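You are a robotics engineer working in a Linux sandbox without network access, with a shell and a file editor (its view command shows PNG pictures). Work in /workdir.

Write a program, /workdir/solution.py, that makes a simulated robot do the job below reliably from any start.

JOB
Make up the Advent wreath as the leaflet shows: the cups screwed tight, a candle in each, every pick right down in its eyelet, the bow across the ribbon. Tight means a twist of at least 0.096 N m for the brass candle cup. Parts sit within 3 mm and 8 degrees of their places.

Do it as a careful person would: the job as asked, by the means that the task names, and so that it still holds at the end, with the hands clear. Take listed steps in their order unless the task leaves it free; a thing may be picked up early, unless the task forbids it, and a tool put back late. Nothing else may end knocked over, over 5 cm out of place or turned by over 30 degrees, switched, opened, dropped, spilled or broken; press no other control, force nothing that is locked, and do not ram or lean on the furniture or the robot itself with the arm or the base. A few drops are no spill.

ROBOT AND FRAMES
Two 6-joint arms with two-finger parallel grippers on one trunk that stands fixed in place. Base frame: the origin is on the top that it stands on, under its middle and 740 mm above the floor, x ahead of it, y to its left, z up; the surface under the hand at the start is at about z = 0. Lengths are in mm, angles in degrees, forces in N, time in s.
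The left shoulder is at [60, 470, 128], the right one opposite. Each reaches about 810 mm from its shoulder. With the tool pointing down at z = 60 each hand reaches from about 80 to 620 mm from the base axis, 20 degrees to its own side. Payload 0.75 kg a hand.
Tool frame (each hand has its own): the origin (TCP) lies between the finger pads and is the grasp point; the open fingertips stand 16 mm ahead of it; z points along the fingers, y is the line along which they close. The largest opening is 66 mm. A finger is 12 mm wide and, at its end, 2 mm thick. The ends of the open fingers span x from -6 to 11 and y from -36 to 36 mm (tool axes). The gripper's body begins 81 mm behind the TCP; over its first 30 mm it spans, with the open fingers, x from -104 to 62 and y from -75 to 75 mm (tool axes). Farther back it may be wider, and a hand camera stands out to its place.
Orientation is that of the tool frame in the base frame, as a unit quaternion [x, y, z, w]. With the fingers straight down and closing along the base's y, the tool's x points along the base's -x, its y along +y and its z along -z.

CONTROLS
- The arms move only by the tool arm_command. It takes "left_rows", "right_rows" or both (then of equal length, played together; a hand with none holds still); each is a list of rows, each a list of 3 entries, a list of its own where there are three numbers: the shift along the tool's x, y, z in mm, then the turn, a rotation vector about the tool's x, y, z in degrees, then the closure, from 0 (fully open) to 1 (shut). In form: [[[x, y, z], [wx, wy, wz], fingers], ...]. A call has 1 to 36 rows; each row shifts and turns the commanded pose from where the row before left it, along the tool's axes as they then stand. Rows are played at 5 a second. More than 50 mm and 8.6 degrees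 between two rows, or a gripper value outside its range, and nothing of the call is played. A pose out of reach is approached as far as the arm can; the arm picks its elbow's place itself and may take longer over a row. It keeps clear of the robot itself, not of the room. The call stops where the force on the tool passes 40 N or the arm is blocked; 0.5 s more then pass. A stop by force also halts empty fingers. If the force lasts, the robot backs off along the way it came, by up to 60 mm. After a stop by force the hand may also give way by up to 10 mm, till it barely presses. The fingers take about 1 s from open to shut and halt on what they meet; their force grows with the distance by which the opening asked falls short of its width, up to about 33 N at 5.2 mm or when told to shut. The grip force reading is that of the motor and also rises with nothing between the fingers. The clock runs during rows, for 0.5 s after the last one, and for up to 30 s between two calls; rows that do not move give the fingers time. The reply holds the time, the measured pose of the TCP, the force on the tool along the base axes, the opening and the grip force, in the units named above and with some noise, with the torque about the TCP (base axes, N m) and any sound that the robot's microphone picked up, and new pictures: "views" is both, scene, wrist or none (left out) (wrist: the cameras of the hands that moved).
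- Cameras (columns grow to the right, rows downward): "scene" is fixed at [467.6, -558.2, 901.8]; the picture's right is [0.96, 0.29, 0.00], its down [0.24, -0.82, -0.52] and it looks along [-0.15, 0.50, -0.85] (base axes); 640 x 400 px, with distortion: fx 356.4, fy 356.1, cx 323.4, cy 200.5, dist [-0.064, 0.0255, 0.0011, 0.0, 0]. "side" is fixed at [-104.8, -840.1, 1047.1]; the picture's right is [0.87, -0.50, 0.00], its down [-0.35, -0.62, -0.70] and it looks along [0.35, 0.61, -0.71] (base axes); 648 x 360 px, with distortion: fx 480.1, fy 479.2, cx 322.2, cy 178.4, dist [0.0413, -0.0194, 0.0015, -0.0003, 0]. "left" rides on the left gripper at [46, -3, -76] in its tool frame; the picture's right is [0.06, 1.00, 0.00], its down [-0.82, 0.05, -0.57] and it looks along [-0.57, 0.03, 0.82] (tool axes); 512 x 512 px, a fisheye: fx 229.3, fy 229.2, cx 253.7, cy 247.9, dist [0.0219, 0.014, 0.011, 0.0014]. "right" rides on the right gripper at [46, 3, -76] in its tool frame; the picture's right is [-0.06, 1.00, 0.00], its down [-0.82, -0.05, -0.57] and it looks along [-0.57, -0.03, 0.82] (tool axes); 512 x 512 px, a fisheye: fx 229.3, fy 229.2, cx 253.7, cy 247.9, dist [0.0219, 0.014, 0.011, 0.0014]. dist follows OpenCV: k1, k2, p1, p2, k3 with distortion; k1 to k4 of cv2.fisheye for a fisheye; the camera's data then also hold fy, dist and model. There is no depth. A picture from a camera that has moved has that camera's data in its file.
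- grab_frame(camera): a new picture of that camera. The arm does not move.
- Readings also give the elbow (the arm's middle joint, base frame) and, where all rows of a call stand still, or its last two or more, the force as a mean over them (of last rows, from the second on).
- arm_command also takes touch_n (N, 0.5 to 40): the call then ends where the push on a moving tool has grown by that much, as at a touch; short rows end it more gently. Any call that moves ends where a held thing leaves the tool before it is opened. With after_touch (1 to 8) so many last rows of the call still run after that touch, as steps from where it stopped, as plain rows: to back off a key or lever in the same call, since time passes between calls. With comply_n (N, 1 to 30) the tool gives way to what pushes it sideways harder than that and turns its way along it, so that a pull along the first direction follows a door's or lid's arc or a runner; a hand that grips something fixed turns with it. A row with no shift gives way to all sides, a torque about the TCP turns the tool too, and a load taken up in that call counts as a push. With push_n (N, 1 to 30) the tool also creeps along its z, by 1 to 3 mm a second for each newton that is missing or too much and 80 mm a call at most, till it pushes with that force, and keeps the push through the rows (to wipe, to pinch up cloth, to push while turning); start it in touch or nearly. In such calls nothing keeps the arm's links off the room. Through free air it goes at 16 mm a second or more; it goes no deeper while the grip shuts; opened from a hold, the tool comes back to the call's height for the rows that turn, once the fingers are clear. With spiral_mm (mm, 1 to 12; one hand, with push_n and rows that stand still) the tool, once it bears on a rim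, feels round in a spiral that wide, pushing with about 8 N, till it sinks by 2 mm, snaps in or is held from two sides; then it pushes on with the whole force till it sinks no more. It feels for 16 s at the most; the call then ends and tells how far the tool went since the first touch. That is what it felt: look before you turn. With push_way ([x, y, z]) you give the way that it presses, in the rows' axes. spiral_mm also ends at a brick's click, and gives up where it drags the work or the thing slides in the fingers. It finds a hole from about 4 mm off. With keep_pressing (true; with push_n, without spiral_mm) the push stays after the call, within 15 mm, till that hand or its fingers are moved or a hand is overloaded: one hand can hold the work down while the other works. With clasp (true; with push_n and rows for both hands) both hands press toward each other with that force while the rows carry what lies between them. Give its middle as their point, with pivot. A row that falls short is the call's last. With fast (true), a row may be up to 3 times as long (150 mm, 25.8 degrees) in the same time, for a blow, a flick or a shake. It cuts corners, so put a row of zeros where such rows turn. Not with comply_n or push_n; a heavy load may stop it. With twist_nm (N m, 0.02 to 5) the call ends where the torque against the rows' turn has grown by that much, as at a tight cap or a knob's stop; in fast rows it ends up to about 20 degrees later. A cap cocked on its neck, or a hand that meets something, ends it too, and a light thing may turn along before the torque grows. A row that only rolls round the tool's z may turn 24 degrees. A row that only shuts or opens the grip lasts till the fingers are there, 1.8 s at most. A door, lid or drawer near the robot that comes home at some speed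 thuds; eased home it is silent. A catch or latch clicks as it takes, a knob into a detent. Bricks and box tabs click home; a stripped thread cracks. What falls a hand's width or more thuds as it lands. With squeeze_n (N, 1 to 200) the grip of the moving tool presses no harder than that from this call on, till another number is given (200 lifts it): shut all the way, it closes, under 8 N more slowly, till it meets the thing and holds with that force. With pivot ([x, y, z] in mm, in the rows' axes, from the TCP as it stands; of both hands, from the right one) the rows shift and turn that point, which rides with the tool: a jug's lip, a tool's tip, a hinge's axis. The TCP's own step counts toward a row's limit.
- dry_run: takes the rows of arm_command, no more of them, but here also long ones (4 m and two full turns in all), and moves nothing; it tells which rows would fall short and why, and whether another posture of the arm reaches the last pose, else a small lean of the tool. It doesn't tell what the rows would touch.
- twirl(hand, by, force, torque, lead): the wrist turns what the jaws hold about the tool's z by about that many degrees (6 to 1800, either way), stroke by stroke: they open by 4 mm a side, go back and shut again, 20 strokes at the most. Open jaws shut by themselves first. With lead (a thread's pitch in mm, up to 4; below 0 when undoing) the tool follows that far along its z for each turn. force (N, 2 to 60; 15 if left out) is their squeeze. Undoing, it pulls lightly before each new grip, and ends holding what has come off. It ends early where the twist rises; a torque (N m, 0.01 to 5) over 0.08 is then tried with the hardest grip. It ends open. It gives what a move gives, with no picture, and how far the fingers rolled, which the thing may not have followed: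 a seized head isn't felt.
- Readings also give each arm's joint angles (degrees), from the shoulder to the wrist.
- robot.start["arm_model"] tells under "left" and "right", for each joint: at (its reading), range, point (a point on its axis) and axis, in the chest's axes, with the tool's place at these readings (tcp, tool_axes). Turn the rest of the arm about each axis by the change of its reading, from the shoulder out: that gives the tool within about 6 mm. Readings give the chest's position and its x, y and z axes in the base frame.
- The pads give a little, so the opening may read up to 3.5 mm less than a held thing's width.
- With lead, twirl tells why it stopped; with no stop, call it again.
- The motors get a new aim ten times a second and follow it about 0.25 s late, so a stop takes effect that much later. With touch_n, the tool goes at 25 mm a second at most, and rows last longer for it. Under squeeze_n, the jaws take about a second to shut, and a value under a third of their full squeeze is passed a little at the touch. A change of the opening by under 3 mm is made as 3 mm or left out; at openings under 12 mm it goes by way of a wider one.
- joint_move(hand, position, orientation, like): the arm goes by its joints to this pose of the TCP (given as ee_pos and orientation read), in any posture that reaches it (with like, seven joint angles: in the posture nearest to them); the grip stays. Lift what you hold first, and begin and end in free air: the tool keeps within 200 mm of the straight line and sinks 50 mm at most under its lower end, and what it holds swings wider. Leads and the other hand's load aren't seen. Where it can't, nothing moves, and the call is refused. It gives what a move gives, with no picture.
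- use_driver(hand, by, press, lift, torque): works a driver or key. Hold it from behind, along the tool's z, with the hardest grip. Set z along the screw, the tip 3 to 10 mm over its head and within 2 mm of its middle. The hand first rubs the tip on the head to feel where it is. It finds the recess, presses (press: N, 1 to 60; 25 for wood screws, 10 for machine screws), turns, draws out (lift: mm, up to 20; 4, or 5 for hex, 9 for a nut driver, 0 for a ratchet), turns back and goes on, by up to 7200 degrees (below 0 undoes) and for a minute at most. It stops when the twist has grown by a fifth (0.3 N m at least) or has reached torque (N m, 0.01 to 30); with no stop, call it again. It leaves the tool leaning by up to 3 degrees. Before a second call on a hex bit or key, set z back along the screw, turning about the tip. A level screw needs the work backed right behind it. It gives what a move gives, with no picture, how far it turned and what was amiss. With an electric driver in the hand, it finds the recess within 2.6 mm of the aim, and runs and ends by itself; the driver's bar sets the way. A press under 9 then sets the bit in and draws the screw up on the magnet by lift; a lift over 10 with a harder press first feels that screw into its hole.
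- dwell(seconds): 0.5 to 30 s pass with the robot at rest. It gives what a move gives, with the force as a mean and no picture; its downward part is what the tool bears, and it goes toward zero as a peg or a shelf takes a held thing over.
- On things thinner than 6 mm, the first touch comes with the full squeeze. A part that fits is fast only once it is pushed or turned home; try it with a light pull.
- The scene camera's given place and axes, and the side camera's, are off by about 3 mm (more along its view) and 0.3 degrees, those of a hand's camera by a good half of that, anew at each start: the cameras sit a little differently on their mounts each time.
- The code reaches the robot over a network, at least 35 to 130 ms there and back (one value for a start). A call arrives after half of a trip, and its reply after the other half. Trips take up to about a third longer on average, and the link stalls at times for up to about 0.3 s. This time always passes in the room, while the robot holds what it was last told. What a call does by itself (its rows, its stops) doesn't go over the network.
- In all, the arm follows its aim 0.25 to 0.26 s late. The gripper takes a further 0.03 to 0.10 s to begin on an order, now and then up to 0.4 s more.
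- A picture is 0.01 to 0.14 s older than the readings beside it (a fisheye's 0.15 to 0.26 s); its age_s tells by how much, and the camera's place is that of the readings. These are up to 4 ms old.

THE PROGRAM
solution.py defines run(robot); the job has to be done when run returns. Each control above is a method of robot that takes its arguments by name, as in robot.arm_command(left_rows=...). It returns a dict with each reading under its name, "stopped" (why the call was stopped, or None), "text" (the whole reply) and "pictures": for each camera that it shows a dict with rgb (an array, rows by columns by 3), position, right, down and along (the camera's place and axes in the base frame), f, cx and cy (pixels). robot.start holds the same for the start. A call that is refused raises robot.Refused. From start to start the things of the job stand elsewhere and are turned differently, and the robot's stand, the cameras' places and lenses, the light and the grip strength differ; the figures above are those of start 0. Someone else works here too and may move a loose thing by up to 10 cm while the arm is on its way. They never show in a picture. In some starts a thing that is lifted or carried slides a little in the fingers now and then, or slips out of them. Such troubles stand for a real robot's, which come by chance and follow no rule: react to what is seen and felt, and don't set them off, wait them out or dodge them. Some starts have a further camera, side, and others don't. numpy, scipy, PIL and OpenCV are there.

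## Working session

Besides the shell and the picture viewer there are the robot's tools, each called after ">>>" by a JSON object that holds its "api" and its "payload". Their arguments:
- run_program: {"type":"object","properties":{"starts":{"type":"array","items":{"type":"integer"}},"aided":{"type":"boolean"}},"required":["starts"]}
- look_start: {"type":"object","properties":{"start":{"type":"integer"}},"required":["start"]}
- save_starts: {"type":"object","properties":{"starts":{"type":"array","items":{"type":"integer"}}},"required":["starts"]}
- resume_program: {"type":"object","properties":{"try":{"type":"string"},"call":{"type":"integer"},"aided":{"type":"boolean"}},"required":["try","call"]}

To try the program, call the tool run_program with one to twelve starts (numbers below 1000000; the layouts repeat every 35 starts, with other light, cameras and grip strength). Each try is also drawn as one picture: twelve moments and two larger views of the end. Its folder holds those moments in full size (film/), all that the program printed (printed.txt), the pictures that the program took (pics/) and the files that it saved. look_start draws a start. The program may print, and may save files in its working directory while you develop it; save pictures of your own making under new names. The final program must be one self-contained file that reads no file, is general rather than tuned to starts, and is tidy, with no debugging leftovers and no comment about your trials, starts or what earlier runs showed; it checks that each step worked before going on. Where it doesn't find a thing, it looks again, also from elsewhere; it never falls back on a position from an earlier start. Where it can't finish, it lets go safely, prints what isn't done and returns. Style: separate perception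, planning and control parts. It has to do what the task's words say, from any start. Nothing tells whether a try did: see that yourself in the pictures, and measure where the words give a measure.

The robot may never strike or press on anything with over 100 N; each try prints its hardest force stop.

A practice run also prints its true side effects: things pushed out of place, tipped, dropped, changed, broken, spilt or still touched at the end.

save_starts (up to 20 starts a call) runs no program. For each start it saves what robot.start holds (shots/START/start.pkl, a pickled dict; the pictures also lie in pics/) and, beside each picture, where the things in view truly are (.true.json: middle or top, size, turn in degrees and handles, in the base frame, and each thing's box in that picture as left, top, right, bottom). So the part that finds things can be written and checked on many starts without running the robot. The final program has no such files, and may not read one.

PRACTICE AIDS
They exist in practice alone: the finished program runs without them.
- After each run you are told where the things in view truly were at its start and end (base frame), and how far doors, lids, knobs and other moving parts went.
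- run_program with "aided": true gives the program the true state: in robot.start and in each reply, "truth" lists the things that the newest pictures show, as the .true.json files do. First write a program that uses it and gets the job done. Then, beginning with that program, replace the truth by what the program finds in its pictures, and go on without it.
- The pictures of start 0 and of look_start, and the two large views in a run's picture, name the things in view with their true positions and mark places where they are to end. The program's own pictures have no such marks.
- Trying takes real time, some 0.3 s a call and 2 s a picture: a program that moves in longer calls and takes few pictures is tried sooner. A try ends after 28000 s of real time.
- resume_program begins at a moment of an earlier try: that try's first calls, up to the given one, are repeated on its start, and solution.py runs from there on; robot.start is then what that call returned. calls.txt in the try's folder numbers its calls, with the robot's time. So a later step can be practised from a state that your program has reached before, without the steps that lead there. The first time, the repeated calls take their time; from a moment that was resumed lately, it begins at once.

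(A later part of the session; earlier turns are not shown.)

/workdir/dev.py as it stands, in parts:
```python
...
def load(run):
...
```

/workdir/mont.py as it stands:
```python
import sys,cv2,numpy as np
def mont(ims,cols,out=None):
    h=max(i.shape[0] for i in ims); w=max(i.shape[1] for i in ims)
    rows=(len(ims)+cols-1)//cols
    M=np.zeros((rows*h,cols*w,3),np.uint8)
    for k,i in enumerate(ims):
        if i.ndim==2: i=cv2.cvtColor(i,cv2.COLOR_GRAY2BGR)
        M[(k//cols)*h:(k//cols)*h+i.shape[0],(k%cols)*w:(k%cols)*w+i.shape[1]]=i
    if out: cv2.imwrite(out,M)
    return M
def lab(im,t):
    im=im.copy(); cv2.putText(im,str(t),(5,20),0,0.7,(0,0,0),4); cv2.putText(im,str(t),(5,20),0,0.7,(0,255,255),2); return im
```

```bash
mkdir -p /workdir/src; cd /workdir; cat > src/p00_head.py <<'E'
"""Make up the Advent wreath: cups, pine cones, gold baubles, red baubles, bow, candles.

Lengths are in mm, angles in radians, poses are 4 x 4 matrices in the base frame.
"""
import itertools

import cv2
import numpy as np
from scipy.optimize import least_squares
from scipy.spatial.transform import Rotation

E
cat > src/p10_geometry.py <<'E'
# ======================================================================================
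# Geometry
# ======================================================================================

DEG = np.pi / 180
X, Y, UP = np.eye(3)


def unit(v):
    v = np.asarray(v, float)
    return v / np.maximum(np.linalg.norm(v, axis=-1, keepdims=True), 1e-9)


def cross(a, b):
    return np.array([a[1] * b[2] - a[2] * b[1], a[2] * b[0] - a[0] * b[2], a[0] * b[1] - a[1] * b[0]])


def norm(v):
    return float(np.linalg.norm(v))


def wrap(angle):
    return (angle + np.pi) % (2 * np.pi) - np.pi


def between(a, b):
    """Angle between two directions."""
    return float(np.arccos(np.clip(unit(a) @ unit(b), -1, 1)))


def level(angle):
    """Horizontal direction of that bearing."""
    return np.array([np.cos(angle), np.sin(angle), 0.0])


def bearing(v):
    return float(np.arctan2(v[1], v[0]))


def turn(vector):
    """Rotation matrix of a rotation vector."""
    return cv2.Rodrigues(np.asarray(vector, float))[0]


def turn_vector(rotation):
    return Rotation.from_matrix(rotation).as_rotvec()


def swing(a, b):
    """Shortest rotation that takes direction a to direction b."""
    axis = cross(a, b)
    return turn(unit(axis if norm(axis) > 1e-9 else cross(a, (0.6, 0.64, 0.48))) * between(a, b))


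def frame(position, rotation=None):
    pose = np.eye(4)
    pose[:3, 3] = position
    if rotation is not None:
        pose[:3, :3] = rotation
    return pose


def axes(z, x):
    """Rotation with that z axis and its x axis nearest to the given one."""
    z = unit(z)
    y = unit(cross(z, x))
    return np.column_stack([cross(y, z), y, z])


def inverse(pose):
    return frame(-pose[:3, :3].T @ pose[:3, 3], pose[:3, :3].T)


def place(pose, points):
    return np.asarray(points, float) @ pose[:3, :3].T + pose[:3, 3]


def shifted(pose, shift):
    return frame(pose[:3, 3] + shift, pose[:3, :3])


def nudged(pose, step):
    """The pose shifted by step[:3] and turned about its own origin by step[3:], in base axes."""
    return frame(pose[:3, 3] + step[:3], turn(step[3:]) @ pose[:3, :3])


def difference(start, end):
    return np.r_[end[:3, 3] - start[:3, 3], turn_vector(end[:3, :3] @ start[:3, :3].T)]


class Lens:
    """Projection of a fisheye camera."""

    def __init__(self, picture):
        self.focal = np.array([picture["f"], picture["fy"]])
        self.centre = np.array([picture["cx"], picture["cy"]])
        self.k = np.array(picture["dist"], float)

    def _stretch(self, angle):
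        a2 = angle * angle
        return 1 + a2 * (self.k[0] + a2 * (self.k[1] + a2 * (self.k[2] + a2 * self.k[3])))

    def pixels(self, points):
        radius = np.hypot(points[..., 0], points[..., 1]) + 1e-9
        angle = np.arctan2(radius, points[..., 2])
        return points[..., :2] * (angle * self._stretch(angle) / radius)[..., None] * self.focal + self.centre

    def rays(self, pixels):
        flat = (np.asarray(pixels, float) - self.centre) / self.focal
        radius = np.linalg.norm(flat, axis=-1) + 1e-9
        angle = radius
        for _ in range(10):
            angle = radius / self._stretch(angle)
        return np.concatenate([flat * (np.sin(angle) / radius)[..., None], np.cos(angle)[..., None]], -1)


class Kinematics:
    """One arm's chain of six joints, with the errors of its encoders and of its camera's mount."""

    JOINTS = [0, 1, 3, 4, 5, 6]
    # Joint offsets, sag of four joints for each N m of weight, camera shift, camera turn.
    ERROR_SPREAD = np.r_[np.array([1.5, 1.5, 1.5, 3, 3, 3, 0.06, 0.15, 0.5, 0.5]) * DEG, [2.0] * 3, [0.2 * DEG] * 3]

    def __init__(self, start, name):
        model = start["arm_model"][name]
        chest = frame(start["chest position"])
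        self.home = np.radians(model["at"])[self.JOINTS]
        self.limits = np.radians(model["range"])[self.JOINTS]
        self.points = place(chest, model["point"])[self.JOINTS]
        self.axes = unit(model["axis"])[self.JOINTS]
        self.tool = chest @ frame(model["tcp"], Rotation.from_matrix(np.transpose(model["tool_axes"])).as_matrix())
        self.shoulder = self.points[1]
        picture = start["pictures"][name]
        view = np.column_stack([picture["right"], picture["down"], picture["along"]])
        self.nominal_mount = inverse(self.tool) @ frame(picture["position"], Rotation.from_matrix(view).as_matrix())
        self.lens = Lens(picture)
        self.errors = np.zeros(len(self.ERROR_SPREAD))

    def chain(self, q):
        """Tool pose, joint axes and joint points at the joint angles q."""
        rotation, shift = np.eye(3), np.zeros(3)
        joint_axes, joint_points = np.empty((6, 3)), np.empty((6, 3))
        for j, angle in enumerate(q - self.home):
            joint_axes[j], joint_points[j] = rotation @ self.axes[j], rotation @ self.points[j] + shift
            rotation = rotation @ turn(self.axes[j] * angle)
            shift = joint_points[j] - rotation @ self.points[j]
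        return frame(shift, rotation) @ self.tool, joint_axes, joint_points

    def forward(self, q):
        return self.chain(q)[0]

    def jacobian(self, q):
        tool, joint_axes, joint_points = self.chain(q)
        return np.vstack([np.cross(joint_axes, tool[:3, 3] - joint_points).T, joint_axes.T])

    def weight_torques(self, q):
        tool, joint_axes, points = self.chain(q)
        hand = 0.55 * points[4] + 0.45 * tool[:3, 3] - 15 * tool[:3, 0]
        links = ((1, 0.8, (points[1] + points[2]) / 2), (3, 0.7, (points[2] + points[4]) / 2), (5, 0.75, hand))
        torques = np.zeros(6)
        for last, mass, centre in links:
            lever = centre - points[:last + 1]
            axis = joint_axes[:last + 1]
            torques[:last + 1] -= 9.81e-3 * mass * (axis[:, 0] * lever[:, 1] - axis[:, 1] * lever[:, 0])
        return torques

    def joint_errors(self, torques, errors=None):
        errors = self.errors if errors is None else errors
        return errors[:6] + np.r_[0, errors[6:10], 0] * torques

    def mount(self, errors=None):
        errors = self.errors if errors is None else errors
        return nudged(self.nominal_mount, errors[10:16])

    def solve(self, pose, near=None):
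        """Joint angles, elbow up, that give the pose; None if it is out of reach or range."""
        upper, fore = self.points[2] - self.shoulder, self.points[4] - self.points[2]
        reach = place(pose @ inverse(self.tool), self.points[4]) - self.shoulder
        a, b, d = norm(upper), norm(fore), norm(reach)
        if not abs(a - b) + 1 < d < a + b - 1:
            return None
        outward = level(bearing(upper + fore))
        rise = np.arctan2(reach[2], np.hypot(*reach[:2]))
        lift = [rise + np.arccos((a * a + d * d - b * b) / (2 * a * d)) - np.arctan2(upper[2], upper @ outward),
                rise - np.arccos((b * b + d * d - a * a) / (2 * b * d)) - np.arctan2(fore[2], fore @ outward)]
        raising = np.sign(self.axes[1:3] @ cross(outward, UP))
        arm = np.array([wrap(bearing(reach) - bearing(outward)) * np.sign(self.axes[0, 2]),
                        lift[0] * raising[0], (lift[1] - lift[0]) * raising[1]])
        carried = turn(self.axes[0] * arm[0]) @ turn(self.axes[1] * arm[1]) @ turn(self.axes[2] * arm[2])
        roll, pitch, spin = self.axes[3:]
        bend = np.arctan2(cross(roll, spin) @ pitch, roll @ spin)
        basis = np.column_stack([roll, pitch, cross(roll, pitch)])
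        m = basis.T @ carried.T @ pose[:3, :3] @ self.tool[:3, :3].T @ turn(pitch * bend) @ basis
        side = np.sign(bend)
        wrist = np.array([np.arctan2(side * m[1, 0], -side * m[2, 0]), side * np.arccos(np.clip(m[0, 0], -1, 1)) - bend,
                          np.arctan2(side * m[0, 1], side * m[0, 2])])
        q = wrap(self.home + np.r_[arm, wrist])
        if near is not None:
            q = near + wrap(q - near)
        return q if np.all((q > self.limits[:, 0]) & (q < self.limits[:, 1])) else None

    def margin(self, q):
        """Smallest distance of a joint from its limits, from a straight elbow or from a straight wrist."""
        return min(np.min(q - self.limits[:, 0]), np.min(self.limits[:, 1] - q), q[2] - 22 * DEG, q[4] - 12 * DEG)


E
cat > src/p60_control.py <<'E'
# ======================================================================================
# Control
# ======================================================================================

class Trouble(Exception):
    """A step did not work."""


class Hand:
    """Moves one arm through true poses, making up for its encoder errors and its joints' friction.

    A joint only follows once its command leads by the width of a dead band. That width and the
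    command's bias are tracked for each joint and are added to every row.
    """

    OPEN = 66.0
    STIFFNESS = np.array([45.0, 180.0, 140.0, 12.0, 35.0, 8.0])  # N m per radian

    def __init__(self, robot, name):
        self.robot, self.name = robot, name
        self.kin = Kinematics(robot.start, name)
        self.closure = 0.0
        self.read(robot.start)
        self.aim = self.reading.copy()
        self.heading = np.zeros(6)
        self.lead = np.column_stack([np.zeros(6), np.array([0.3, 0.5, 0.45, 0.2, 0.12, 0.3]) * DEG])
        self.lead_spread = np.tile(np.diag([0.3 * DEG, 0.12 * DEG]) ** 2, (6, 1, 1))

    def read(self, reply):
        angles = np.radians(reply[self.name + "_joint angles"])[Kinematics.JOINTS]
        gap = np.array(reply[self.name + "_ee_pos"]) - self.kin.forward(angles)[:3, 3]
        angles[:3] += np.clip(np.linalg.lstsq(self.kin.jacobian(angles)[:3, :3], gap, rcond=0.05)[0], -0.05 * DEG, 0.05 * DEG)
        self.reading = angles
        self.torques = self.kin.weight_torques(angles)
        self.opening = reply[self.name + "_opening"]
        self.force = np.array(reply.get(self.name + "_mean force", reply[self.name + "_force"]))
        self.reply = reply

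    @property
    def q(self):
        return self.reading + self.kin.joint_errors(self.torques)

    @property
    def pose(self):
        return self.kin.forward(self.q)

    def to_reading(self, q):
        return q - self.kin.joint_errors(self.kin.weight_torques(q))

    def _rows(self, aims):
        """Rows that lead the commanded pose through these joint angles."""
        rows, last, before = [], self.kin.forward(self.aim), self.aim
        for aim in aims:
            whole = difference(last, self.kin.forward(aim))
            parts = int(max(norm(whole[:3]) / 46, norm(whole[3:]) / (8.2 * DEG))) + 1
            for k in range(1, parts + 1):
                angles = before + (aim - before) * k / parts
                pose = self.kin.forward(angles)
                step = inverse(last) @ pose
                rows.append((angles, [step[:3, 3].tolist(), (turn_vector(step[:3, :3]) / DEG).tolist(), self.closure]))
                last = pose
            before = aim
        return rows

    def command(self, aims, **options):
        """Play the aims; returns why the robot stopped, or None."""
        rows = self._rows(aims)
        for first in range(0, len(rows), 36):
            batch = rows[first:first + 36]
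            self.read(self.robot.arm_command(**{self.name + "_rows": [row for _, row in batch]}, **options))
            self.aim = batch[-1][0]
            if self.reply["stopped"]:
                self.lose_aim()
                return self.reply["stopped"]
        return None

    def lose_aim(self):
        self.aim = self.reading.copy()
        self.heading[:] = 0
        self.lead[:, 0] = 0
        self.lead_spread[:, 0, :] = self.lead_spread[:, :, 0] = 0
        self.lead_spread[:, 0, 0] = (0.5 * DEG) ** 2

    def follow(self, path, free=True, rest=1, **options):
        """Go through a list of true joint angles. In free air the dead bands are measured on the way."""
        start = last = self.reading
        aims, run = [], np.zeros(6)
        for q in path:
            target = self.to_reading(q)
            moving = np.abs(target - last) > 0.06 * DEG
            heading = np.where(moving, np.sign(target - last), self.heading)
            run = np.where(heading == self.heading, run, 0) + np.where(moving, np.abs(target - last), 0)
            self.heading, last = heading, np.where(moving, target, last)
            aims.append(last + self.lead[:, 0] + self.heading * self.lead[:, 1])
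        stopped = self.command(aims + aims[-1:] * rest, **options)
        if free and not stopped:
            self._learn(start, run)
        return stopped

    def _learn(self, start, run):
        travel = norm(self.reading - start)
        for j in range(6):
            spread = self.lead_spread[j]
            spread += np.diag([0.15 * DEG, 0.06 * DEG]) ** 2 * min(travel, 1.0) + np.diag([0.02 * DEG, 0.01 * DEG]) ** 2
            lead = self.aim[j] - self.reading[j]
            h = np.array([1.0, self.heading[j]])
            surprise = lead - h @ self.lead[j]
            slid = abs(self.reading[j] - start[j]) > 0.07 * DEG and run[j] > 0
            if slid or surprise * self.heading[j] > 0:
                gain = spread @ h / (h @ spread @ h + (0.05 * DEG) ** 2)
                self.lead[j] += gain * surprise
                self.lead[j, 1] = np.clip(self.lead[j, 1], 0.03 * DEG, 1.5 * DEG)
                spread -= np.outer(gain, h @ spread)

    def line(self, goal, step=25.0):
        """Joint angles along a straight line to the goal."""
        start, q, path = self.pose, self.q, []
        whole = difference(start, goal)
        count = int(max(norm(whole[:3]) / step, norm(whole[3:]) / (7 * DEG))) + 1
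        for k in range(1, count + 1):
            q = self.kin.solve(nudged(start, whole * k / count), q)
            if q is None:
                raise Trouble(f"the {self.name} arm cannot reach that far")
            path.append(q)
        return path

    def arc(self, goal, step=35.0):
        """Joint angles along a straight line in joint space."""
        start = self.q
        length = sum(norm(a[:3, 3] - b[:3, 3]) for a, b in itertools.pairwise(
            [self.kin.forward(start + (goal - start) * k / 4) for k in range(5)]))
        count = int(max(length / step, np.abs(goal - start).max() / (7 * DEG))) + 1
        return [start + (goal - start) * k / count for k in range(1, count + 1)]

    def settle(self, goal, within=0.7, tries=3):
        """Correct until the tool is at the goal; returns the distance left."""
        for _ in range(tries):
            gap = difference(self.pose, goal)
            if norm(gap[:3]) < within and norm(gap[3:]) < 0.6 * DEG:
                break
            self.follow(self.line(goal))
        return norm(difference(self.pose, goal)[:3])

    def grip(self, opening, rows=1, **options):
        self.closure = float(np.clip(1 - opening / self.OPEN, 0, 1))
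        self.command([self.aim] * rows, **options)
        return self.opening

E
cat > build.py <<'E'
import glob,sys
def source(): return ''.join(open(f).read() for f in sorted(glob.glob('/workdir/src/p*.py')))
if __name__=='__main__':
    s=source()
    if len(sys.argv)>1:   # experiment: library + dev hooks + experiment file
        s+='\n'+open('/workdir/devhooks.py').read()+'\n'+open(sys.argv[1]).read()
    open('/workdir/solution.py','w').write(s.rstrip()+'\n')
    compile(s,'solution.py','exec')
E
cat > lib.py <<'E'
import glob
for _f in sorted(glob.glob('/workdir/src/p*.py')): exec(compile(open(_f).read(),_f,'exec'))
from dev import load
from mont import mont,lab
import pickle,json,sys,time
E
cat > devhooks.py <<'E'
import sys,pickle,time; sys.path.insert(0,'/workdir')
from dev import Rec
np.set_printoptions(precision=2,suppress=True,linewidth=200)
def log(*a):
    with open('dev.txt','a') as f: print(*a,file=f)
def down(p,yaw=0,pitch=0,roll=0):
    return frame(p,turn(UP*yaw*DEG)@turn(-Y*pitch*DEG)@np.diag([-1.,1,-1])@turn(UP*roll*DEG))
E
cat > t1.py <<'E'
from lib import *
st=pickle.load(open('shots/0/start.pkl','rb')); rng=np.random.default_rng(0)
for h in ('left','right'):
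    K=Kinematics(st,h); E=[]; t=time.time()
    for i in range(1000):
        q=np.radians(rng.uniform([-60,-40,20,-120,10,-170],[100,60,140,120,120,170])); T=K.forward(q); q2=K.solve(T)
        if q2 is None: E.append(9); continue
        E.append(np.abs(difference(T,K.forward(q2))[:3]).max())
    print(np.percentile(E,[50,80,90,99]),time.time()-t, K.nominal_mount)
E
python3 t1.py
```

```text
[0.06 0.08 0.09 0.13] 0.8042464256286621 [[  0.06  -0.82  -0.57  47.19]
 [  1.     0.05   0.03  -3.15]
 [  0.    -0.57   0.82 -75.98]
 [  0.     0.     0.     1.  ]]
[0.06 0.08 0.09 0.22] 0.5071148872375488 [[ -0.06  -0.82  -0.57  45.38]
 [  1.    -0.05  -0.04   3.1 ]
 [  0.    -0.57   0.82 -76.42]
 [  0.     0.     0.     1.  ]]
```

```bash
cd /workdir; cat > src/p20_model.py <<'E'
# ======================================================================================
# What the leaflet and the parts look like
# ======================================================================================

MAT_Z = 12.0
RING_Z = 49.3
RING_RADIUS = 95.0
# Bearings from the ribbon: four discs with a stud each, then seven eyelets.
SEAT_ANGLES = np.array([45, 135, 225, 315, 0, 75, 105, 165, 195, 255, 285]) * DEG
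SEAT_RADII = np.array([14.5] * 4 + [8.3] * 7)


def seat_points(ring):
    """The seats' middles for a ring given as x, y and the ribbon's bearing."""
    angles = SEAT_ANGLES + ring[2]
    return np.column_stack([ring[0] + RING_RADIUS * np.cos(angles), ring[1] + RING_RADIUS * np.sin(angles),
                            np.full(len(angles), RING_Z)])


E
cat > src/p30_view.py <<'E'
# ======================================================================================
# Perception: pictures
# ======================================================================================

def ramp(values, middle, width):
    return np.clip((values - middle) / width, -1, 1)


class View:
    """A hand camera's picture with the arm's state at that moment."""

    def __init__(self, kin, picture, reading, opening, balance):
        self.kin, self.reading, self.opening = kin, reading, opening
        self.torques = kin.weight_torques(reading)
        self.rgb = cv2.GaussianBlur(picture["rgb"].astype(np.float32), (0, 0), 0.7) * balance
        logs = np.log(self.rgb + 8)
        self.warmth, self.yellowness = logs[..., 0] - logs[..., 1], logs[..., 1] - logs[..., 2]
        self.hidden = self._own_gripper()
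        self.update()

    def _own_gripper(self):
        dark = (cv2.GaussianBlur(self.rgb.max(2), (0, 0), 2) < 75) & (cv2.GaussianBlur(self.warmth, (0, 0), 2) > -0.08)
        dark = cv2.dilate(cv2.morphologyEx(dark.astype(np.uint8), cv2.MORPH_OPEN, np.ones((13, 13))), np.ones((5, 5)))
        rows, columns = np.indices(dark.shape)
        dark[np.hypot(columns - self.kin.lens.centre[0], rows - self.kin.lens.centre[1]) > 250] = 1
        return dark

    def camera(self, errors=None):
        return self.kin.forward(self.reading + self.kin.joint_errors(self.torques, errors)) @ self.kin.mount(errors)

    def update(self):
        self.pose = self.camera()

    def project(self, points, pose=None):
        pose = self.pose if pose is None else pose
        return self.kin.lens.pixels((np.asarray(points) - pose[:3, 3]) @ pose[:3, :3])

    def rays(self, pixels):
        return self.kin.lens.rays(pixels) @ self.pose[:3, :3].T

    def on_plane(self, pixels, z):
        rays = self.rays(pixels)
        return self.pose[:3, 3] + rays * ((z - self.pose[2, 3]) / np.minimum(rays[..., 2:], -1e-3))

    def evidence(self, kind):
        """For each pixel, from -1 to 1, how much it looks like that kind of surface; 0 where hidden."""
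        if kind == "fitting":
            score = ramp(self.warmth, -0.08, 0.14)
        elif kind == "green":
            score = ramp(-self.warmth, 0.12, 0.1)
        elif kind == "red":
            score = ramp(self.warmth - self.yellowness, 0.4, 0.25)
        return np.where(self.hidden, 0, score).astype(np.float32)

    def sample(self, image, pixels):
        pixels = pixels.astype(np.float32)
        return cv2.remap(image, pixels[..., 0], pixels[..., 1], cv2.INTER_LINEAR)

    def from_above(self, image, middle, cells, size, z):
        """The image laid onto a level plane: a grid of x (rows) by y (columns) round the middle."""
        steps = np.arange(-cells, cells + 1) * size
        x, y = np.meshgrid(middle[0] + steps, middle[1] + steps, indexing="ij")
        return self.sample(image, self.project(np.stack([x, y, np.full_like(x, z)], -1)))


def white_balance(rgb):
    """Gains that give the blue-grey work mat its usual colour."""
    pixels = cv2.GaussianBlur(rgb.astype(np.float32), (0, 0), 2)[::3, ::3].reshape(-1, 3)
    pixels = pixels[(pixels.min(1) > 60) & (pixels.max(1) < 1.35 * pixels.min(1))]
    blueness = pixels[:, 2] / pixels[:, 0]
    mat = np.median(pixels[blueness > np.percentile(blueness, 95) - 0.06], axis=0)
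    return (np.array([0.93, 1.0, 1.08]) * mat[1] / mat).astype(np.float32)


# ======================================================================================
# Perception: the ring
# ======================================================================================

def band_kernel(inside, outside, size):
    """Filter that answers 1 where a band of radii is positive and the bands round it are negative."""
    cells = int(outside[-1][1] / size) + 1
    radius = np.hypot(*np.mgrid[-cells:cells + 1, -cells:cells + 1]) * size
    within = (radius >= inside[0]) & (radius < inside[1])
    around = sum((radius >= a) & (radius < b) for a, b in outside)
    return (within / within.sum() - around / around.sum()).astype(np.float32) / 2


def find_ring_middle(views):
    """Rough middle of the green ring, or None."""
    middle, cells, size = (350.0, 0.0), 110, 4.0
    green = sum(view.from_above(view.evidence("green"), middle, cells, size, 40) for view in views) / len(views)
    answer = cv2.filter2D(green, -1, band_kernel((72, 120), ((0, 45), (145, 165)), size), borderType=cv2.BORDER_CONSTANT)
    best = np.unravel_index(answer.argmax(), answer.shape)
    return np.array(middle) + (np.array(best) - cells) * size if answer.max() > 0.3 else None


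def match_ring(view, ring, seats, slack, turns, scales=(1.0,)):
    """Best match of the free seats and the ribbon near a guess: score, ring and scale."""
    size = 1.5
    reach, cells = int(slack / size), int((slack + 122 * max(scales)) / size) + 2
    fittings = view.from_above(view.evidence("fitting"), ring, cells, size, RING_Z)
    answers = []
    for radius in (14, 8):
        answer = np.maximum(cv2.filter2D(fittings, -1, band_kernel((0, radius), ((radius + 1, radius + 5),), size)), 0) ** 2
        answers.append(cv2.GaussianBlur(cv2.dilate(answer, np.ones((3, 3))), (0, 0), 1.2))
    red = 0.4 * cv2.blur(np.maximum(view.from_above(view.evidence("red"), ring, cells, size, RING_Z), 0), (7, 7))
    marks = [(answers[int(k >= 4)], RING_RADIUS, SEAT_ANGLES[k]) for k in seats] + [(red, r, 0.0) for r in (80, 110)]
    best = (-1.0, ring, 1.0)
    for angle, scale in itertools.product(ring[2] + np.asarray(turns), scales):
        total = 0
        for answer, radius, offset in marks:
            i, j = np.round(cells + scale * radius * level(angle + offset)[:2] / size).astype(int)
            total = total + answer[i - reach:i + reach + 1, j - reach:j + reach + 1]
        if total.max() > best[0]:
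            shift = (np.array(np.unravel_index(total.argmax(), total.shape)) - reach) * size
            best = (float(total.max()), np.r_[ring[:2] + shift, angle], scale)
    return best


def measure_seat(view, fittings, point, radius):
    """Pixel of the middle of a round fitting that lies within some mm of the point, or None."""
    spokes = np.array([level(a) for a in np.arange(32) * np.pi / 16])
    radii = radius + np.arange(-4, 4.01, 0.25)
    design = np.column_stack([spokes[:, :2], np.ones(32)])
    point = np.array(point)
    for _ in range(3):
        pixels = view.project(point + spokes[:, None] * radii[None, :, None])
        profiles = view.sample(fittings, pixels)
        sums = np.cumsum(profiles, axis=1)
        last = np.minimum(sums.argmax(1), len(radii) - 2)
        good = (2 * sums.max(1) - sums[:, -1] > 8) & (last > 1) & (last < len(radii) - 3) & (profiles != 0).all(1)
        if good.sum() < 10:
            return None
        before, after = profiles[np.arange(32), last], profiles[np.arange(32), last + 1]
        edges = radii[last] + 0.25 * np.clip(before / np.maximum(before - after, 1e-3), 0, 1) - radius
        weights = good.astype(float)
        for _ in range(6):
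            fit = np.linalg.solve((design.T * weights) @ design + np.diag([0.01, 0.01, 0.5]), (design.T * weights) @ edges)
            weights = good / (1 + ((edges - design @ fit) / 0.4) ** 2)
        point[:2] += fit[:2]
    return view.project(point) if weights.sum() > 15 and abs(fit[2]) < 2 else None


def measure_seats(view, ring, seats, scale=1.0):
    """Pixels of those seats that are seen clearly near the guess."""
    fittings, found = view.evidence("fitting"), {}
    points = seat_points(ring)
    points[:, :2] = ring[:2] + scale * (points[:, :2] - ring[:2])
    for k in seats:
        pixel = measure_seat(view, fittings, points[k], SEAT_RADII[k] * scale)
        if pixel is not None:
            found[k] = pixel
    return found


def calibrate(sightings, ring):
    """Fit the arms' errors and the ring's place to sightings of its seats; returns the ring and the misfit."""
    kins = list({id(view.kin): view.kin for view, _ in sightings}.values())
    count = len(Kinematics.ERROR_SPREAD)

    def misfit(values):
        points = seat_points(values[:3] * (1, 1, DEG))
        errors = {id(kin): values[3 + i * count:3 + (i + 1) * count] * kin.ERROR_SPREAD for i, kin in enumerate(kins)}
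        gaps = [view.project(points[list(found)], view.camera(errors[id(view.kin)])) - list(found.values())
                for view, found in sightings]
        return np.r_[np.concatenate(gaps).ravel() / 1.2, values[3:]]

    guess = np.concatenate([ring / (1, 1, DEG)] + [kin.errors / kin.ERROR_SPREAD for kin in kins])
    fit = least_squares(misfit, guess, loss="soft_l1", max_nfev=25, ftol=1e-4, diff_step=None)
    for i, kin in enumerate(kins):
        kin.errors = fit.x[3 + i * count:3 + (i + 1) * count] * kin.ERROR_SPREAD
    for view, _ in sightings:
        view.update()
    return fit.x[:3] * (1, 1, DEG), 1.2 * float(np.sqrt(np.mean(fit.fun[:-count * len(kins)] ** 2)))


E
cat > t2.py <<'E'
from lib import *
for s in range(35):
    st=pickle.load(open(f'shots/{s}/start.pkl','rb')); t0=time.time()
    tr=[t for t in json.load(open(f'shots/{s}/pics/000_right.true.json'))['things'] if t['name']=='fir ring'][0]
    V=[]
    for h in ('left','right'):
        K=Kinematics(st,h); pic=st['pictures'][h]
        V.append(View(K,pic,np.radians(st[h+'_joint angles'])[K.JOINTS],66,white_balance(pic['rgb'])))
    m=find_ring_middle(V); out=''
    for v in V:
        m1=find_ring_middle([v])
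        if m1 is None: out+=' none'; continue
        sc,ring,scale=match_ring(v,np.r_[m1,0],range(11),24,np.arange(0,360,2)*DEG,np.arange(.88,1.13,.04))
        f=measure_seats(v,ring,range(11),scale)
        out+=' | %.1f %s %4.0f %.2f n%d'%(sc,(ring[:2]-tr['centre'][:2]).round(),wrap(ring[2]-(tr['yaw']-90)*DEG)/DEG,scale,len(f))
    print(s,(m-tr['centre'][:2]).round(),out,'%.1f'%(time.time()-t0))
E
python3 t2.py
```

```text
0 [-6. 20.]  | 4.6 [-2. 22.]    6 0.96 n7 | 4.6 [-4. 10.]    0 1.00 n8 0.6Traceback (most recent call last):
  File "/workdir/t2.py", line 16, in <module>
    print(s,(m-tr['centre'][:2]).round(),out,'%.1f'%(time.time()-t0))
             ~^~~~~~~~~~~~~~~~~
TypeError: unsupported operand type(s) for -: 'NoneType' and 'list'
```

```bash
cd /workdir; sed -i 's/if answer.max() > 0.3 else None/if answer.max() > 0.15 else None/' src/p30_view.py; python3 t2.py
```

```text
0 [-6. 20.]  | 4.6 [-2. 22.]    6 0.96 n7 | 4.6 [-4. 10.]    0 1.00 n8 0.6
1 [  7. -30.]  | 3.8 [-10.  46.]   -3 0.88 n9 | 5.1 [ 10. -20.]   -1 0.96 n9 0.6
2 [-14.  -6.]  | 5.1 [-8. -1.]    0 1.00 n9 | 4.6 [-8. -6.]   -2 1.00 n9 0.5
3 [-12.   8.]  | 4.2 [-28.  10.]    1 0.96 n6 | 4.5 [4. 8.]   -1 1.00 n7 0.6
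4 [ 9. 10.]  | 4.9 [ 6. 30.]    4 0.92 n8 | 5.6 [ 5. -6.]    0 0.96 n8 0.6
5 [-8.  6.]  | 4.4 [-12.   2.]   -1 0.96 n6 | 3.9 [6. 0.]    1 1.00 n7 0.6
6 [-8.  3.]  | 3.9 [-6.  6.]   -2 0.96 n5 | 3.9 [-4. -8.]   -4 0.96 n7 0.6
7 [-8.  2.]  | 4.7 [-4. -1.]   -1 1.00 n6 | 3.8 [-10.  -4.]    3 0.96 n8 0.6
8 [-12.  14.]  | 5.7 [-2. 25.]    0 0.92 n9 | 4.4 [-18.  -1.]    4 1.00 n7 0.6
9 [-10.  -5.]  | 4.3 [ 14. -17.]    3 1.04 n6 | 4.5 [-26.  -2.]    5 0.96 n8 0.6
10 [-8.  8.]  | 5.0 [ 4. 10.]    0 0.96 n6 | 4.8 [-17.  -8.]    4 0.96 n8 0.6
11 [-14.   3.]  | 4.9 [-15.  13.]   -4 0.96 n7 | 3.6 [-14. -22.]   -2 0.92 n7 0.6
12 [8. 9.]  | 4.5 [11.  7.]    3 0.96 n7 | 3.9 [6. 2.]   -5 1.00 n6 0.6
13 [-7.  4.]  | 4.4 [-8.  8.]    0 0.96 n7 | 4.0 [-1. -4.]    2 0.96 n7 0.6
14 [-1.  3.]  | 4.6 [-7. -2.]    1 1.00 n6 | 4.7 [-2.  1.]   -3 0.96 n8 0.6
15 [12.  3.]  | 5.8 [-4. 29.]   -2 0.92 n9 | 4.8 [ 20. -18.]   -6 0.96 n9 0.6
16 [-4.  4.]  | 4.7 [ 2. -6.]    1 1.00 n6 | 4.0 [-4. -1.]    3 0.96 n8 0.6
17 [ -2. -14.]  | 5.8 [  5. -14.]    4 1.00 n8 | 4.7 [ -8. -18.]    4 0.96 n8 0.6
18 [-2.  0.]  | 4.3 [-4. -7.]    3 1.00 n6 | 5.0 [ 2. -4.]    1 0.96 n8 0.6
19 [ 6. -4.]  | 4.7 [ 6. -6.]    2 1.00 n7 | 5.0 [ 9. -2.]    0 0.96 n8 0.6
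20 [-19.  16.]  | 4.0 [-14.  11.]   -3 0.96 n5 | 3.6 [-12.   6.]   -3 1.00 n7 0.6
21 [-13.  -1.]  | 3.7 [-2.  0.]    5 1.00 n5 | 4.7 [-10.  -2.]    3 1.00 n8 0.6
22 [-16.  -7.]  | 4.1 [-12.  -2.]    1 1.00 n6 | 4.2 [-12. -12.]   -1 0.96 n7 0.6
23 [-14.  22.]  | 3.9 [-16.  24.]   -2 0.92 n5 | 5.2 [-8.  6.]    2 1.00 n8 0.6
24 [ 10. -10.]  | 4.8 [-4. -5.]    3 1.00 n6 | 5.3 [ 14. -12.]   -1 0.96 n8 0.6
25 [-12.  -5.]  | 4.4 [-0. -9.]   -1 1.00 n6 | 4.4 [ -9. -11.]   -1 0.96 n6 0.6
26 [-6. 12.]  | 4.7 [-6. 20.]    3 0.96 n7 | 5.0 [ 1. -9.]   -3 0.96 n8 0.6
27 [ 5. 12.]  | 5.5 [-4. 12.]    1 0.96 n8 | 5.3 [0. 3.]   -1 1.00 n9 0.6
28 [ 1. -5.]  | 5.0 [-1.  0.]    0 1.00 n7 | 4.5 [-2. -9.]    4 0.96 n7 0.6
29 [ -9. -12.]  | 3.7 [-10. -10.]    1 1.00 n5 | 5.2 [ -4. -13.]    1 0.96 n9 0.6
30 [0. 3.]  | 3.8 [11.  4.]    5 1.00 n5 | 4.4 [-9. -8.]    3 0.96 n8 0.6
31 [-3. -5.]  | 4.6 [-2.  4.]    1 0.96 n7 | 4.6 [  2. -27.]   -1 0.96 n7 0.6
32 [14.  1.]  | 5.2 [-0. 11.]    0 0.96 n7 | 4.3 [ 20. -17.]    0 0.92 n6 0.6
33 [-8.  4.]  | 6.2 [-12.   8.]    2 1.00 n10 | 6.1 [ 4. -6.]    0 0.96 n10 0.6
34 [-15.  -1.]  | 3.8 [-14. -14.]    1 1.04 n4 | 5.2 [-6.  1.]   -1 0.96 n9 0.6
```

```bash
cd /workdir; cat > src/p70_cell.py <<'E'
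class Cell:
    """The two hands, their cameras and what they know of the ring."""

    def __init__(self, robot):
        self.robot = robot
        self.left, self.right = Hand(robot, "left"), Hand(robot, "right")
        self.balance = {name: white_balance(robot.start["pictures"][name]["rgb"]) for name in ("left", "right")}
        self.ring = None
        self.sightings = []

    def view(self, hand, picture=None):
        picture = picture or self.robot.grab_frame(camera=hand.name)["pictures"][hand.name]
        return View(hand.kin, picture, hand.reading, hand.opening, self.balance[hand.name])

    def sight_ring(self, view, turns):
        seats = range(len(SEAT_ANGLES))
        score, ring, scale = match_ring(view, self.ring, seats, 54, turns, np.arange(0.85, 1.16, 0.03))
        found = measure_seats(view, ring, seats, scale) if score > 1.8 else {}
        if len(found) < 3:
            return False
        self.ring[2] = ring[2] if not self.sightings else self.ring[2]
        self.sightings.append((view, found))
        self.ring, _ = calibrate(self.sightings, self.ring)
        self.sightings[-1] = (view, measure_seats(view, self.ring, seats) or found)
        return True

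    def calibrate(self):
        views = [self.view(hand, self.robot.start["pictures"][hand.name]) for hand in (self.left, self.right)]
        self.ring = np.r_[find_ring_middle(views), 0.0]
        for view in views:
            self.sight_ring(view, np.arange(0, 360, 2) * DEG if not self.sightings else np.arange(-12, 13, 2) * DEG)
        self.park(self.left)
        for hand in (self.right, self.left):
            outward = unit(np.r_[self.ring[:2] - hand.kin.shoulder[:2], 0])
            far = norm(self.ring[:2] - hand.kin.shoulder[:2])
            for back, z, pitch, lean, roll in ((10, 170, 0, 0, 0), (50, 125, 0, 0, 70), (10, 120, 35, 0, 0),
                                               (50, 125, 0, 0, -70), (40, 130, 10, 25, 0), (40, 130, 10, -25, 0)):
                spot = hand.kin.shoulder + outward * min(far - back, 545 + 200 * np.sin(pitch * DEG))
                rotation = turn(outward * lean * DEG) @ turn(cross(outward, UP) * pitch * DEG) @ axes(-UP, -outward) @ turn(UP * roll * DEG)
                q = hand.kin.solve(frame((*spot[:2], z), rotation))
                hand.follow(hand.arc(q), rest=2)
                ok = self.sight_ring(self.view(hand), np.arange(-8, 9, 2) * DEG)
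                log(hand.name, ok, len(self.sightings[-1][1]), self.ring[:2], self.ring[2] / DEG, (hand.q - q) / DEG)
            self.park(hand)
        self.ring, misfit = calibrate(self.sightings, self.ring)
        log('misfit', misfit, self.ring, *[np.r_[h.kin.errors[:10] / DEG, h.kin.errors[10:13]] for h in (self.left, self.right)])

    def park(self, hand):
        side = np.sign(hand.kin.shoulder[1])
        hand.follow(hand.arc(hand.kin.solve(frame((300, 330 * side, 220), axes(-UP, (-1, 0.6 * side, 0))))))

E
cat > e1.py <<'E'
def run(robot):
    r=Rec(robot); c=Cell(r); t0=time.time(); c.calibrate(); log('cal time',time.time()-t0,r.last['time_s'])
    pickle.dump((c.ring,c.left.kin.errors,c.right.kin.errors),open('cal.pkl','wb'))
    L,R=c.left,c.right
    rng=np.random.default_rng(1)
    for i in range(8):
        g=down([rng.uniform(280,400),rng.uniform(-330,-60),rng.uniform(120,160)],rng.uniform(20,60),rng.choice([0,30]),rng.uniform(-40,40))
        R.follow(R.arc(R.kin.solve(g))); e=[difference(g,R.pose)]
        for k in range(2): R.follow(R.line(g)); e.append(difference(g,R.pose))
        g2=shifted(g,[0,0,-15]); R.follow(R.line(g2,4)); e.append(difference(g2,R.pose))
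        g2=shifted(g2,rng.uniform(-2,2,3)); R.follow(R.line(g2,4)); e.append(difference(g2,R.pose))
        log('acc',*[x[:3].round(1) for x in e],'rot',[round(norm(x[3:])/DEG,1) for x in e],R.lead[:,1]/DEG)
    # contact
    R.grip(0,5); log('closed',R.opening)
    for pitch,spot in ((0,c.ring[:2]),(35,(240,-150))):
        g=down([*spot,100],50,pitch); R.follow(R.arc(R.kin.solve(g)))
        g=down([*spot,12+16*np.cos(pitch*DEG)+8],50,pitch); R.follow(R.line(g,15)); R.settle(g)
        for k in list(range(2,50,4)):
            R.follow([R.kin.solve(shifted(g,[0,0,-k]))],free=False,rest=3)
            log('press',r.n,k,R.pose[:3,3],R.force,R.reply['right_ft_torque'],(R.aim-R.reading-R.lead[:,0])/DEG)
            if norm(R.force)>25: break
        R.follow([R.kin.solve(g)],free=False,rest=2)
        R.follow(R.line(shifted(g,[0,0,80])))
    # pictures of the right gripper
    R.grip(66,5)
    R.follow(R.arc(R.kin.solve(down([300,-60,130],60,0,0))))
    L.follow(L.arc(L.kin.solve(down([250,110,130],-70,55,0))),rest=2); c.view(L)
    R.follow(R.arc(R.kin.solve(down([300,-60,130],60,0,-70))),rest=2); c.view(L)
    R.grip(20,5); c.view(L); c.view(R)
    R.grip(0,5); c.view(R); R.grip(40,5); c.view(R)
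    R.follow(R.arc(R.kin.solve(down([300,-60,130],60,0,130))),rest=2); c.view(L)
E
python3 build.py e1.py
```

```text
(no output)
```

>>> {"api": "run_program", "payload": {"starts": [0,1], "aided": true}}

```text
start 0: the program ran to its end; ended at 169 s after 106 calls; force stops 0; side effects: none; picture: runs/006_start0/film.png
truly, at the start (base frame, mm): fir ring middle [376.0, -64.0, 32.0], turned -94.0 degrees; advent candle middle [470.0, 110.0, 63.0], turned -94.0 degrees; advent candle middle [474.0, 170.0, 63.0], turned -94.0 degrees; advent candle middle [478.0, 230.0, 63.0], turned -94.0 degrees; advent candle middle [481.0, 290.0, 63.0], turned -94.0 degrees; red bauble pick middle [453.0, -272.0, 38.0], turned -33.0 degrees; pine cone pick middle [423.0, -338.0, 45.0], turned -94.0 degrees; gold bauble pick middle [418.0, -418.0, 40.0], turned -94.0 degrees; gold bauble pick middle [338.0, -252.0, 40.0], turned -94.0 degrees; red bauble pick middle [333.0, -332.0, 40.0], turned -94.0 degrees; pine cone pick middle [299.0, -398.0, 43.0], turned -85.0 degrees; stiff bow pick middle [164.0, -303.0, 18.0], turned 3.0 degrees; brass candle cup middle [377.0, 136.0, 28.0], turned -94.0 degrees; brass candle cup middle [408.0, 198.0, 28.0], turned -17.0 degrees; brass candle cup middle [306.0, 149.0, 28.0], turned -2.0 degrees; brass candle cup middle [203.0, 306.0, 20.0], turned 167.0 degrees
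truly, at the end (base frame, mm): fir ring middle [377.0, -64.0, 32.0], turned -94.0 degrees; advent candle middle [470.0, 110.0, 63.0], turned -94.0 degrees; advent candle middle [474.0, 170.0, 63.0], turned -94.0 degrees; advent candle middle [478.0, 230.0, 63.0], turned -94.0 degrees; advent candle middle [481.0, 290.0, 63.0], turned -94.0 degrees; red bauble pick middle [453.0, -272.0, 38.0], turned -33.0 degrees; pine cone pick middle [423.0, -338.0, 45.0], turned -94.0 degrees; gold bauble pick middle [418.0, -417.0, 40.0], turned -94.0 degrees; gold bauble pick middle [338.0, -252.0, 40.0], turned -94.0 degrees; red bauble pick middle [333.0, -332.0, 40.0], turned -94.0 degrees; pine cone pick middle [299.0, -398.0, 43.0], turned -85.0 degrees; stiff bow pick middle [164.0, -303.0, 18.0], turned 3.0 degrees; brass candle cup middle [377.0, 136.0, 28.0], turned -94.0 degrees; brass candle cup middle [409.0, 198.0, 28.0], turned -17.0 degrees; brass candle cup middle [306.0, 149.0, 28.0], turned -2.0 degrees; brass candle cup middle [203.0, 306.0, 20.0], turned 168.0 degrees

start 1: the program ran to its end; ended at 182 s after 108 calls; force stops 0; side effects: none; picture: runs/006_start1/film.png
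truly, at the start (base frame, mm): fir ring middle [359.0, -42.0, 32.0], turned 1.0 degrees; advent candle middle [455.0, 168.0, 63.0], turned -90.0 degrees; advent candle middle [454.0, 228.0, 63.0], turned -90.0 degrees; advent candle middle [454.0, 288.0, 63.0], turned -90.0 degrees; advent candle middle [453.0, 348.0, 63.0], turned -90.0 degrees; red bauble pick middle [437.0, -202.0, 40.0], turned -90.0 degrees; pine cone pick middle [438.0, -282.0, 45.0], turned -90.0 degrees; gold bauble pick middle [473.0, -365.0, 38.0], turned -100.0 degrees; gold bauble pick middle [347.0, -203.0, 40.0], turned -90.0 degrees; red bauble pick middle [348.0, -283.0, 40.0], turned -90.0 degrees; pine cone pick middle [349.0, -363.0, 45.0], turned -90.0 degrees; stiff bow pick middle [206.0, -284.0, 30.0], turned 68.0 degrees; brass candle cup middle [344.0, 205.0, 28.0], turned 148.0 degrees; brass candle cup middle [379.0, 327.0, 28.0], turned 170.0 degrees; brass candle cup middle [194.0, 210.0, 28.0], turned 54.0 degrees; brass candle cup middle [217.0, 317.0, 28.0], turned 124.0 degrees
truly, at the end (base frame, mm): fir ring middle [359.0, -42.0, 32.0], turned 1.0 degrees; advent candle middle [455.0, 168.0, 63.0], turned -90.0 degrees; advent candle middle [454.0, 228.0, 63.0], turned -90.0 degrees; advent candle middle [454.0, 288.0, 63.0], turned -90.0 degrees; advent candle middle [453.0, 348.0, 63.0], turned -90.0 degrees; red bauble pick middle [437.0, -202.0, 40.0], turned -90.0 degrees; pine cone pick middle [438.0, -282.0, 45.0], turned -90.0 degrees; gold bauble pick middle [473.0, -365.0, 38.0], turned -100.0 degrees; gold bauble pick middle [347.0, -203.0, 40.0], turned -90.0 degrees; red bauble pick middle [348.0, -283.0, 40.0], turned -90.0 degrees; pine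 cone pick middle [349.0, -363.0, 45.0], turned -90.0 degrees; stiff bow pick middle [206.0, -284.0, 30.0], turned 68.0 degrees; brass candle cup middle [344.0, 205.0, 28.0], turned 148.0 degrees; brass candle cup middle [380.0, 327.0, 28.0], turned 170.0 degrees; brass candle cup middle [194.0, 210.0, 28.0], turned 54.0 degrees; brass candle cup middle [217.0, 317.0, 28.0], turned 124.0 degrees
```

```bash
cd /workdir; cat runs/006_start0/dev.txt; grep -v -E "^(left|right)" runs/006_start1/dev.txt | head -14; python3 -c "
from mont import *
import glob
fs=sorted(glob.glob('runs/006_start1/pics/*.png'))[-7:]
mont([lab(cv2.imread(f)[::-1,::-1].copy(),f[-13:]) for f in fs],4,'v/a.png')
"
```

```text
right True 8 [370.37 -65.4 ] 176.72567657483512 [ 0.58 -0.05 -0.26  0.16  1.17  0.97]
right True 8 [370.89 -65.41] 176.31644166715594 [ 0.07  0.14  0.54 -0.42 -0.46  0.43]
right True 6 [371.56 -64.28] 176.11179310746337 [-0.09  0.33 -0.68  0.51  0.3  -0.34]
right True 8 [371.24 -64.9 ] 176.37583977534675 [-0.26 -0.17  0.35 -0.13 -0.    0.05]
right True 7 [370.81 -65.18] 176.35304314729646 [-0.17  0.23 -0.08  0.06  0.04 -0.13]
right True 6 [370.14 -65.55] 176.27315802633308 [ 0.   -0.5   0.48  0.31 -0.51  0.1 ]
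left True 7 [372.03 -66.54] 175.95784198826442 [ 0.38 -0.43  2.3  -0.69 -1.68 -0.15]
left True 7 [374.52 -68.29] 175.58211706655746 [ 0.15  1.77 -1.57 -0.49  0.46  0.06]
left True 6 [374.79 -68.43] 175.5351104827262 [-0.07 -0.33  1.16  0.34 -0.6  -0.61]
left True 7 [375.35 -68.98] 175.46674065802551 [ 0.02  1.05 -2.74 -0.37  1.03  0.15]
left True 8 [375.56 -68.95] 175.41898110861013 [-0.25  0.32  0.28  0.11 -0.08 -0.32]
left True 8 [375.74 -68.99] 175.3814273032432 [ 0.2   0.07 -1.45 -0.46  0.39  0.68]
misfit 0.33945618972745095 [375.74 -68.99   3.06] [ 1.9  -0.27  0.03 -2.53 -3.42 -4.63 -0.01  0.04  0.19  0.1   1.22  0.84 -3.34] [-0.64 -0.55  0.12 -0.42  1.56  0.77 -0.   -0.04 -0.21 -0.34 -0.71 -2.19  1.52]
cal time 54.54041600227356 53.2
acc [-2.3  4.7 -4.1] [ 0.3  3.7 -4. ] [ 0.3  0.4 -4.1] [ 0.5 -1.1 -0. ] [-1.6 -2.8  1. ] rot [0.6, 0.5, 0.1, 0.1, 0.5] [0.14 0.6  0.38 0.08 0.07 0.34]
acc [ 3.1 -3.3  2.1] [-0.9 -0.5  2. ] [-1.1 -1.1 -1.1] [-0.3  0.9 -2.5] [ 0.3  0.6 -0.8] rot [0.5, 0.5, 0.4, 0.3, 0.4] [0.31 0.73 0.49 0.12 0.03 0.39]
acc [2.3 0.9 2.8] [-0.9 -0.1  0.2] [ 0.5 -0.3 -0.9] [-2.3  0.3 -2.8] [-0.5  0.2 -0.4] rot [0.7, 0.3, 0.4, 0.2, 0.2] [0.27 0.73 0.55 0.23 0.03 0.27]
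acc [-0.5 -0.1 -0.3] [-0.9  1.1 -0.3] [ 0.8 -0.1  0.7] [-0.5 -1.9 -1.4] [1.  0.2 1.2] rot [0.3, 0.4, 0.3, 0.6, 0.5] [0.27 0.64 0.55 0.17 0.08 0.28]
acc [0.5 2.1 1.7] [-0.1  0.1 -0.9] [-0.1 -0.5 -0.8] [-0.1 -1.4  1.1] [ 0.  -1.1 -0.8] rot [0.4, 0.1, 0.2, 0.3, 0.2] [0.25 0.68 0.5  0.09 0.16 0.18]
acc [ 0.   1.3 -0.5] [-0.9  0.3 -0.4] [-1.   0.2  0.7] [ 0.3  0.6 -1.6] [ 0.4 -0.6  0. ] rot [0.3, 0.3, 0.2, 0.1, 0.1] [0.35 0.66 0.6  0.14 0.24 0.33]
acc [-1.6 -1.4  2.3] [-0.4  1.8  0.9] [-0.2  0.7 -0.5] [1.  0.8 1.2] [-0.5  1.4 -0.3] rot [0.7, 0.5, 0.2, 0.3, 0.4] [0.3  0.46 0.39 0.15 0.04 0.19]
acc [ 0.8 -0.4  0.7] [-0.5  0.1 -0.3] [-0.9 -0.1 -0.8] [-0.1  0.7  0.5] [-0.1  0.6 -0.9] rot [0.4, 0.2, 0.3, 0.1, 0.2] [0.35 0.46 0.39 0.08 0.04 0.26]
closed 0.0
press 74 2 [374.8  -69.33  32.38] [-2.57 -2.55  1.31] [0.05, -0.04, -0.02] [-0.38  0.31 -0.31  0.24  0.18 -0.54]
press 75 6 [375.11 -68.93  32.37] [-1.04 -1.18 10.17] [-0.11, 0.05, 0.0] [-0.39  0.58  0.34  0.24 -0.6  -0.44]
press 76 10 [375.11 -69.03  32.27] [-2.82 -3.35 12.15] [-0.13, 0.07, -0.04] [-0.38  0.87  0.61  0.24 -1.17 -0.44]
press 77 14 [375.78 -68.3   32.3 ] [-3.06 -3.13 16.2 ] [-0.31, 0.23, 0.01] [-0.37  1.31  0.62  0.24 -1.14 -0.44]
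press 78 18 [375.74 -68.35  32.44] [-4.46 -5.56 19.7 ] [-0.34, 0.27, -0.05] [-0.33  1.69  0.78  0.14 -1.61 -0.34]
press 79 22 [375.6  -68.52  32.2 ] [-5.72 -7.28 23.4 ] [-0.44, 0.31, 0.04] [-0.28  2.13  0.75  0.11 -1.87 -0.31]
press 85 2 [ 240.69 -149.85   33.25] [-2.49 -4.42  8.45] [-0.09, 0.0, 0.0] [ 0.34  1.09 -0.24  0.78  0.   -0.62]
press 86 6 [ 241.08 -148.63   33.39] [-4.1  -6.89 14.26] [-0.12, 0.01, -0.05] [ 0.33  1.7   0.26 -1.42 -0.2   1.55]
press 87 10 [ 241.76 -147.55   32.89] [-4.67 -8.28 16.44] [-0.15, -0.02, -0.03] [ 0.31  2.19  0.35 -1.84 -0.31  2.15]
press 88 14 [ 242.93 -145.18   33.16] [-5.15 -8.98 19.2 ] [-0.16, 0.02, -0.05] [ 0.28  2.66  0.44  0.44 -0.13 -0.16]
press 89 18 [ 243.44 -144.31   32.92] [ -6.16 -10.96  23.53] [-0.1, 0.05, -0.02] [ 0.26  3.24  0.54 -1.3  -0.37  1.55]
misfit 0.40763797106454713 [368.11 -45.36   4.73] [-1.2  -1.23  0.72  3.92 -2.37  1.66  0.02 -0.07  0.15 -0.54 -1.05  1.98 -2.03] [-1.87 -1.51  0.52  3.59 -1.02 -1.56  0.05  0.   -0.05 -0.37  0.05  0.25 -1.65]
cal time 55.835341691970825 55.5
acc [ 1.6  3.2 -3. ] [-2.  -0.9 -5.5] [-1.8 -0.4 -0. ] [1.3 4.3 2.2] [-1.1  0.9 -2.5] rot [0.5, 0.7, 0.9, 0.7, 0.4] [0.21 0.62 0.31 0.16 0.25 0.12]
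acc [2.  0.7 2.2] [-1.5 -1.   0. ] [-1.2  0.8 -0.7] [-0.1 -0.  -0.2] [-1.2  0.2 -1.9] rot [0.6, 0.3, 0.2, 0.4, 0.5] [0.31 0.62 0.31 0.03 0.03 0.24]
acc [-0.4 -0.5  3.8] [ 0.2 -1.3 -1.6] [-0.1 -0.3 -1.4] [ 0.4  1.4 -0.5] [-1.1 -0.2 -2.3] rot [0.7, 0.4, 0.3, 0.1, 0.4] [0.38 0.42 0.39 0.11 0.05 0.33]
acc [ 0.6 -1.3 -0.9] [-0.8  0.6 -1. ] [-0.7 -0.  -0.5] [0.3 0.5 0.6] [-0.6  0.3 -0.8] rot [0.2, 0.2, 0.3, 0.2, 0.2] [0.36 0.46 0.39 0.06 0.06 0.17]
acc [-2.6 -1.5 -1.1] [ 1.  -0.2  0.1] [ 1.3  0.8 -0.1] [1.7 0.1 1. ] [ 0.4 -1.2 -0.6] rot [0.5, 0.2, 0.3, 0.3, 0.4] [0.31 0.53 0.52 0.08 0.04 0.18]
acc [-0.1  2.9  0.1] [ 0.6  0.9 -1.2] [-0.8 -1.3 -0.9] [ 0.6 -0.6  1.1] [-0.3 -0.5 -0.6] rot [0.2, 0.3, 0.1, 0.3, 0.2] [0.34 0.65 0.54 0.07 0.12 0.15]
acc [0.8 1.2 2.2] [-1.  -1.   0.1] [-0.5 -1.2 -0.2] [-0.5 -1.4 -2.5] [ 0.5 -0.3  0.3] rot [0.4, 0.3, 0.2, 0.4, 0.3] [0.45 0.68 0.58 0.17 0.12 0.3 ]
acc [ 0.8 -1.6  1.1] [-0.3  0.2 -0.8] [0.2 0.1 0.7] [-0.4  0.1 -0.3] [0.2 0.1 0.6] rot [0.7, 0.1, 0.2, 0.1, 0.3] [0.35 0.55 0.5  0.22 0.05 0.19]
closed 0.0
press 74 2 [368.9  -45.47  34.41] [-1.59 -1.85 -0.18] [0.04, -0.02, -0.01] [-0.25  0.55 -0.56  0.19  0.13 -0.18]
press 75 6 [369.03 -45.42  32.73] [0.35 0.39 6.31] [-0.06, 0.03, -0.02] [-0.23  0.72  0.48  0.21 -0.14 -0.28]
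press 76 10 [369.01 -45.34  32.86] [ 0.18  0.71 12.11] [-0.15, 0.06, -0.04] [-0.24  1.14  0.54  0.21 -0.42 -0.28]
```

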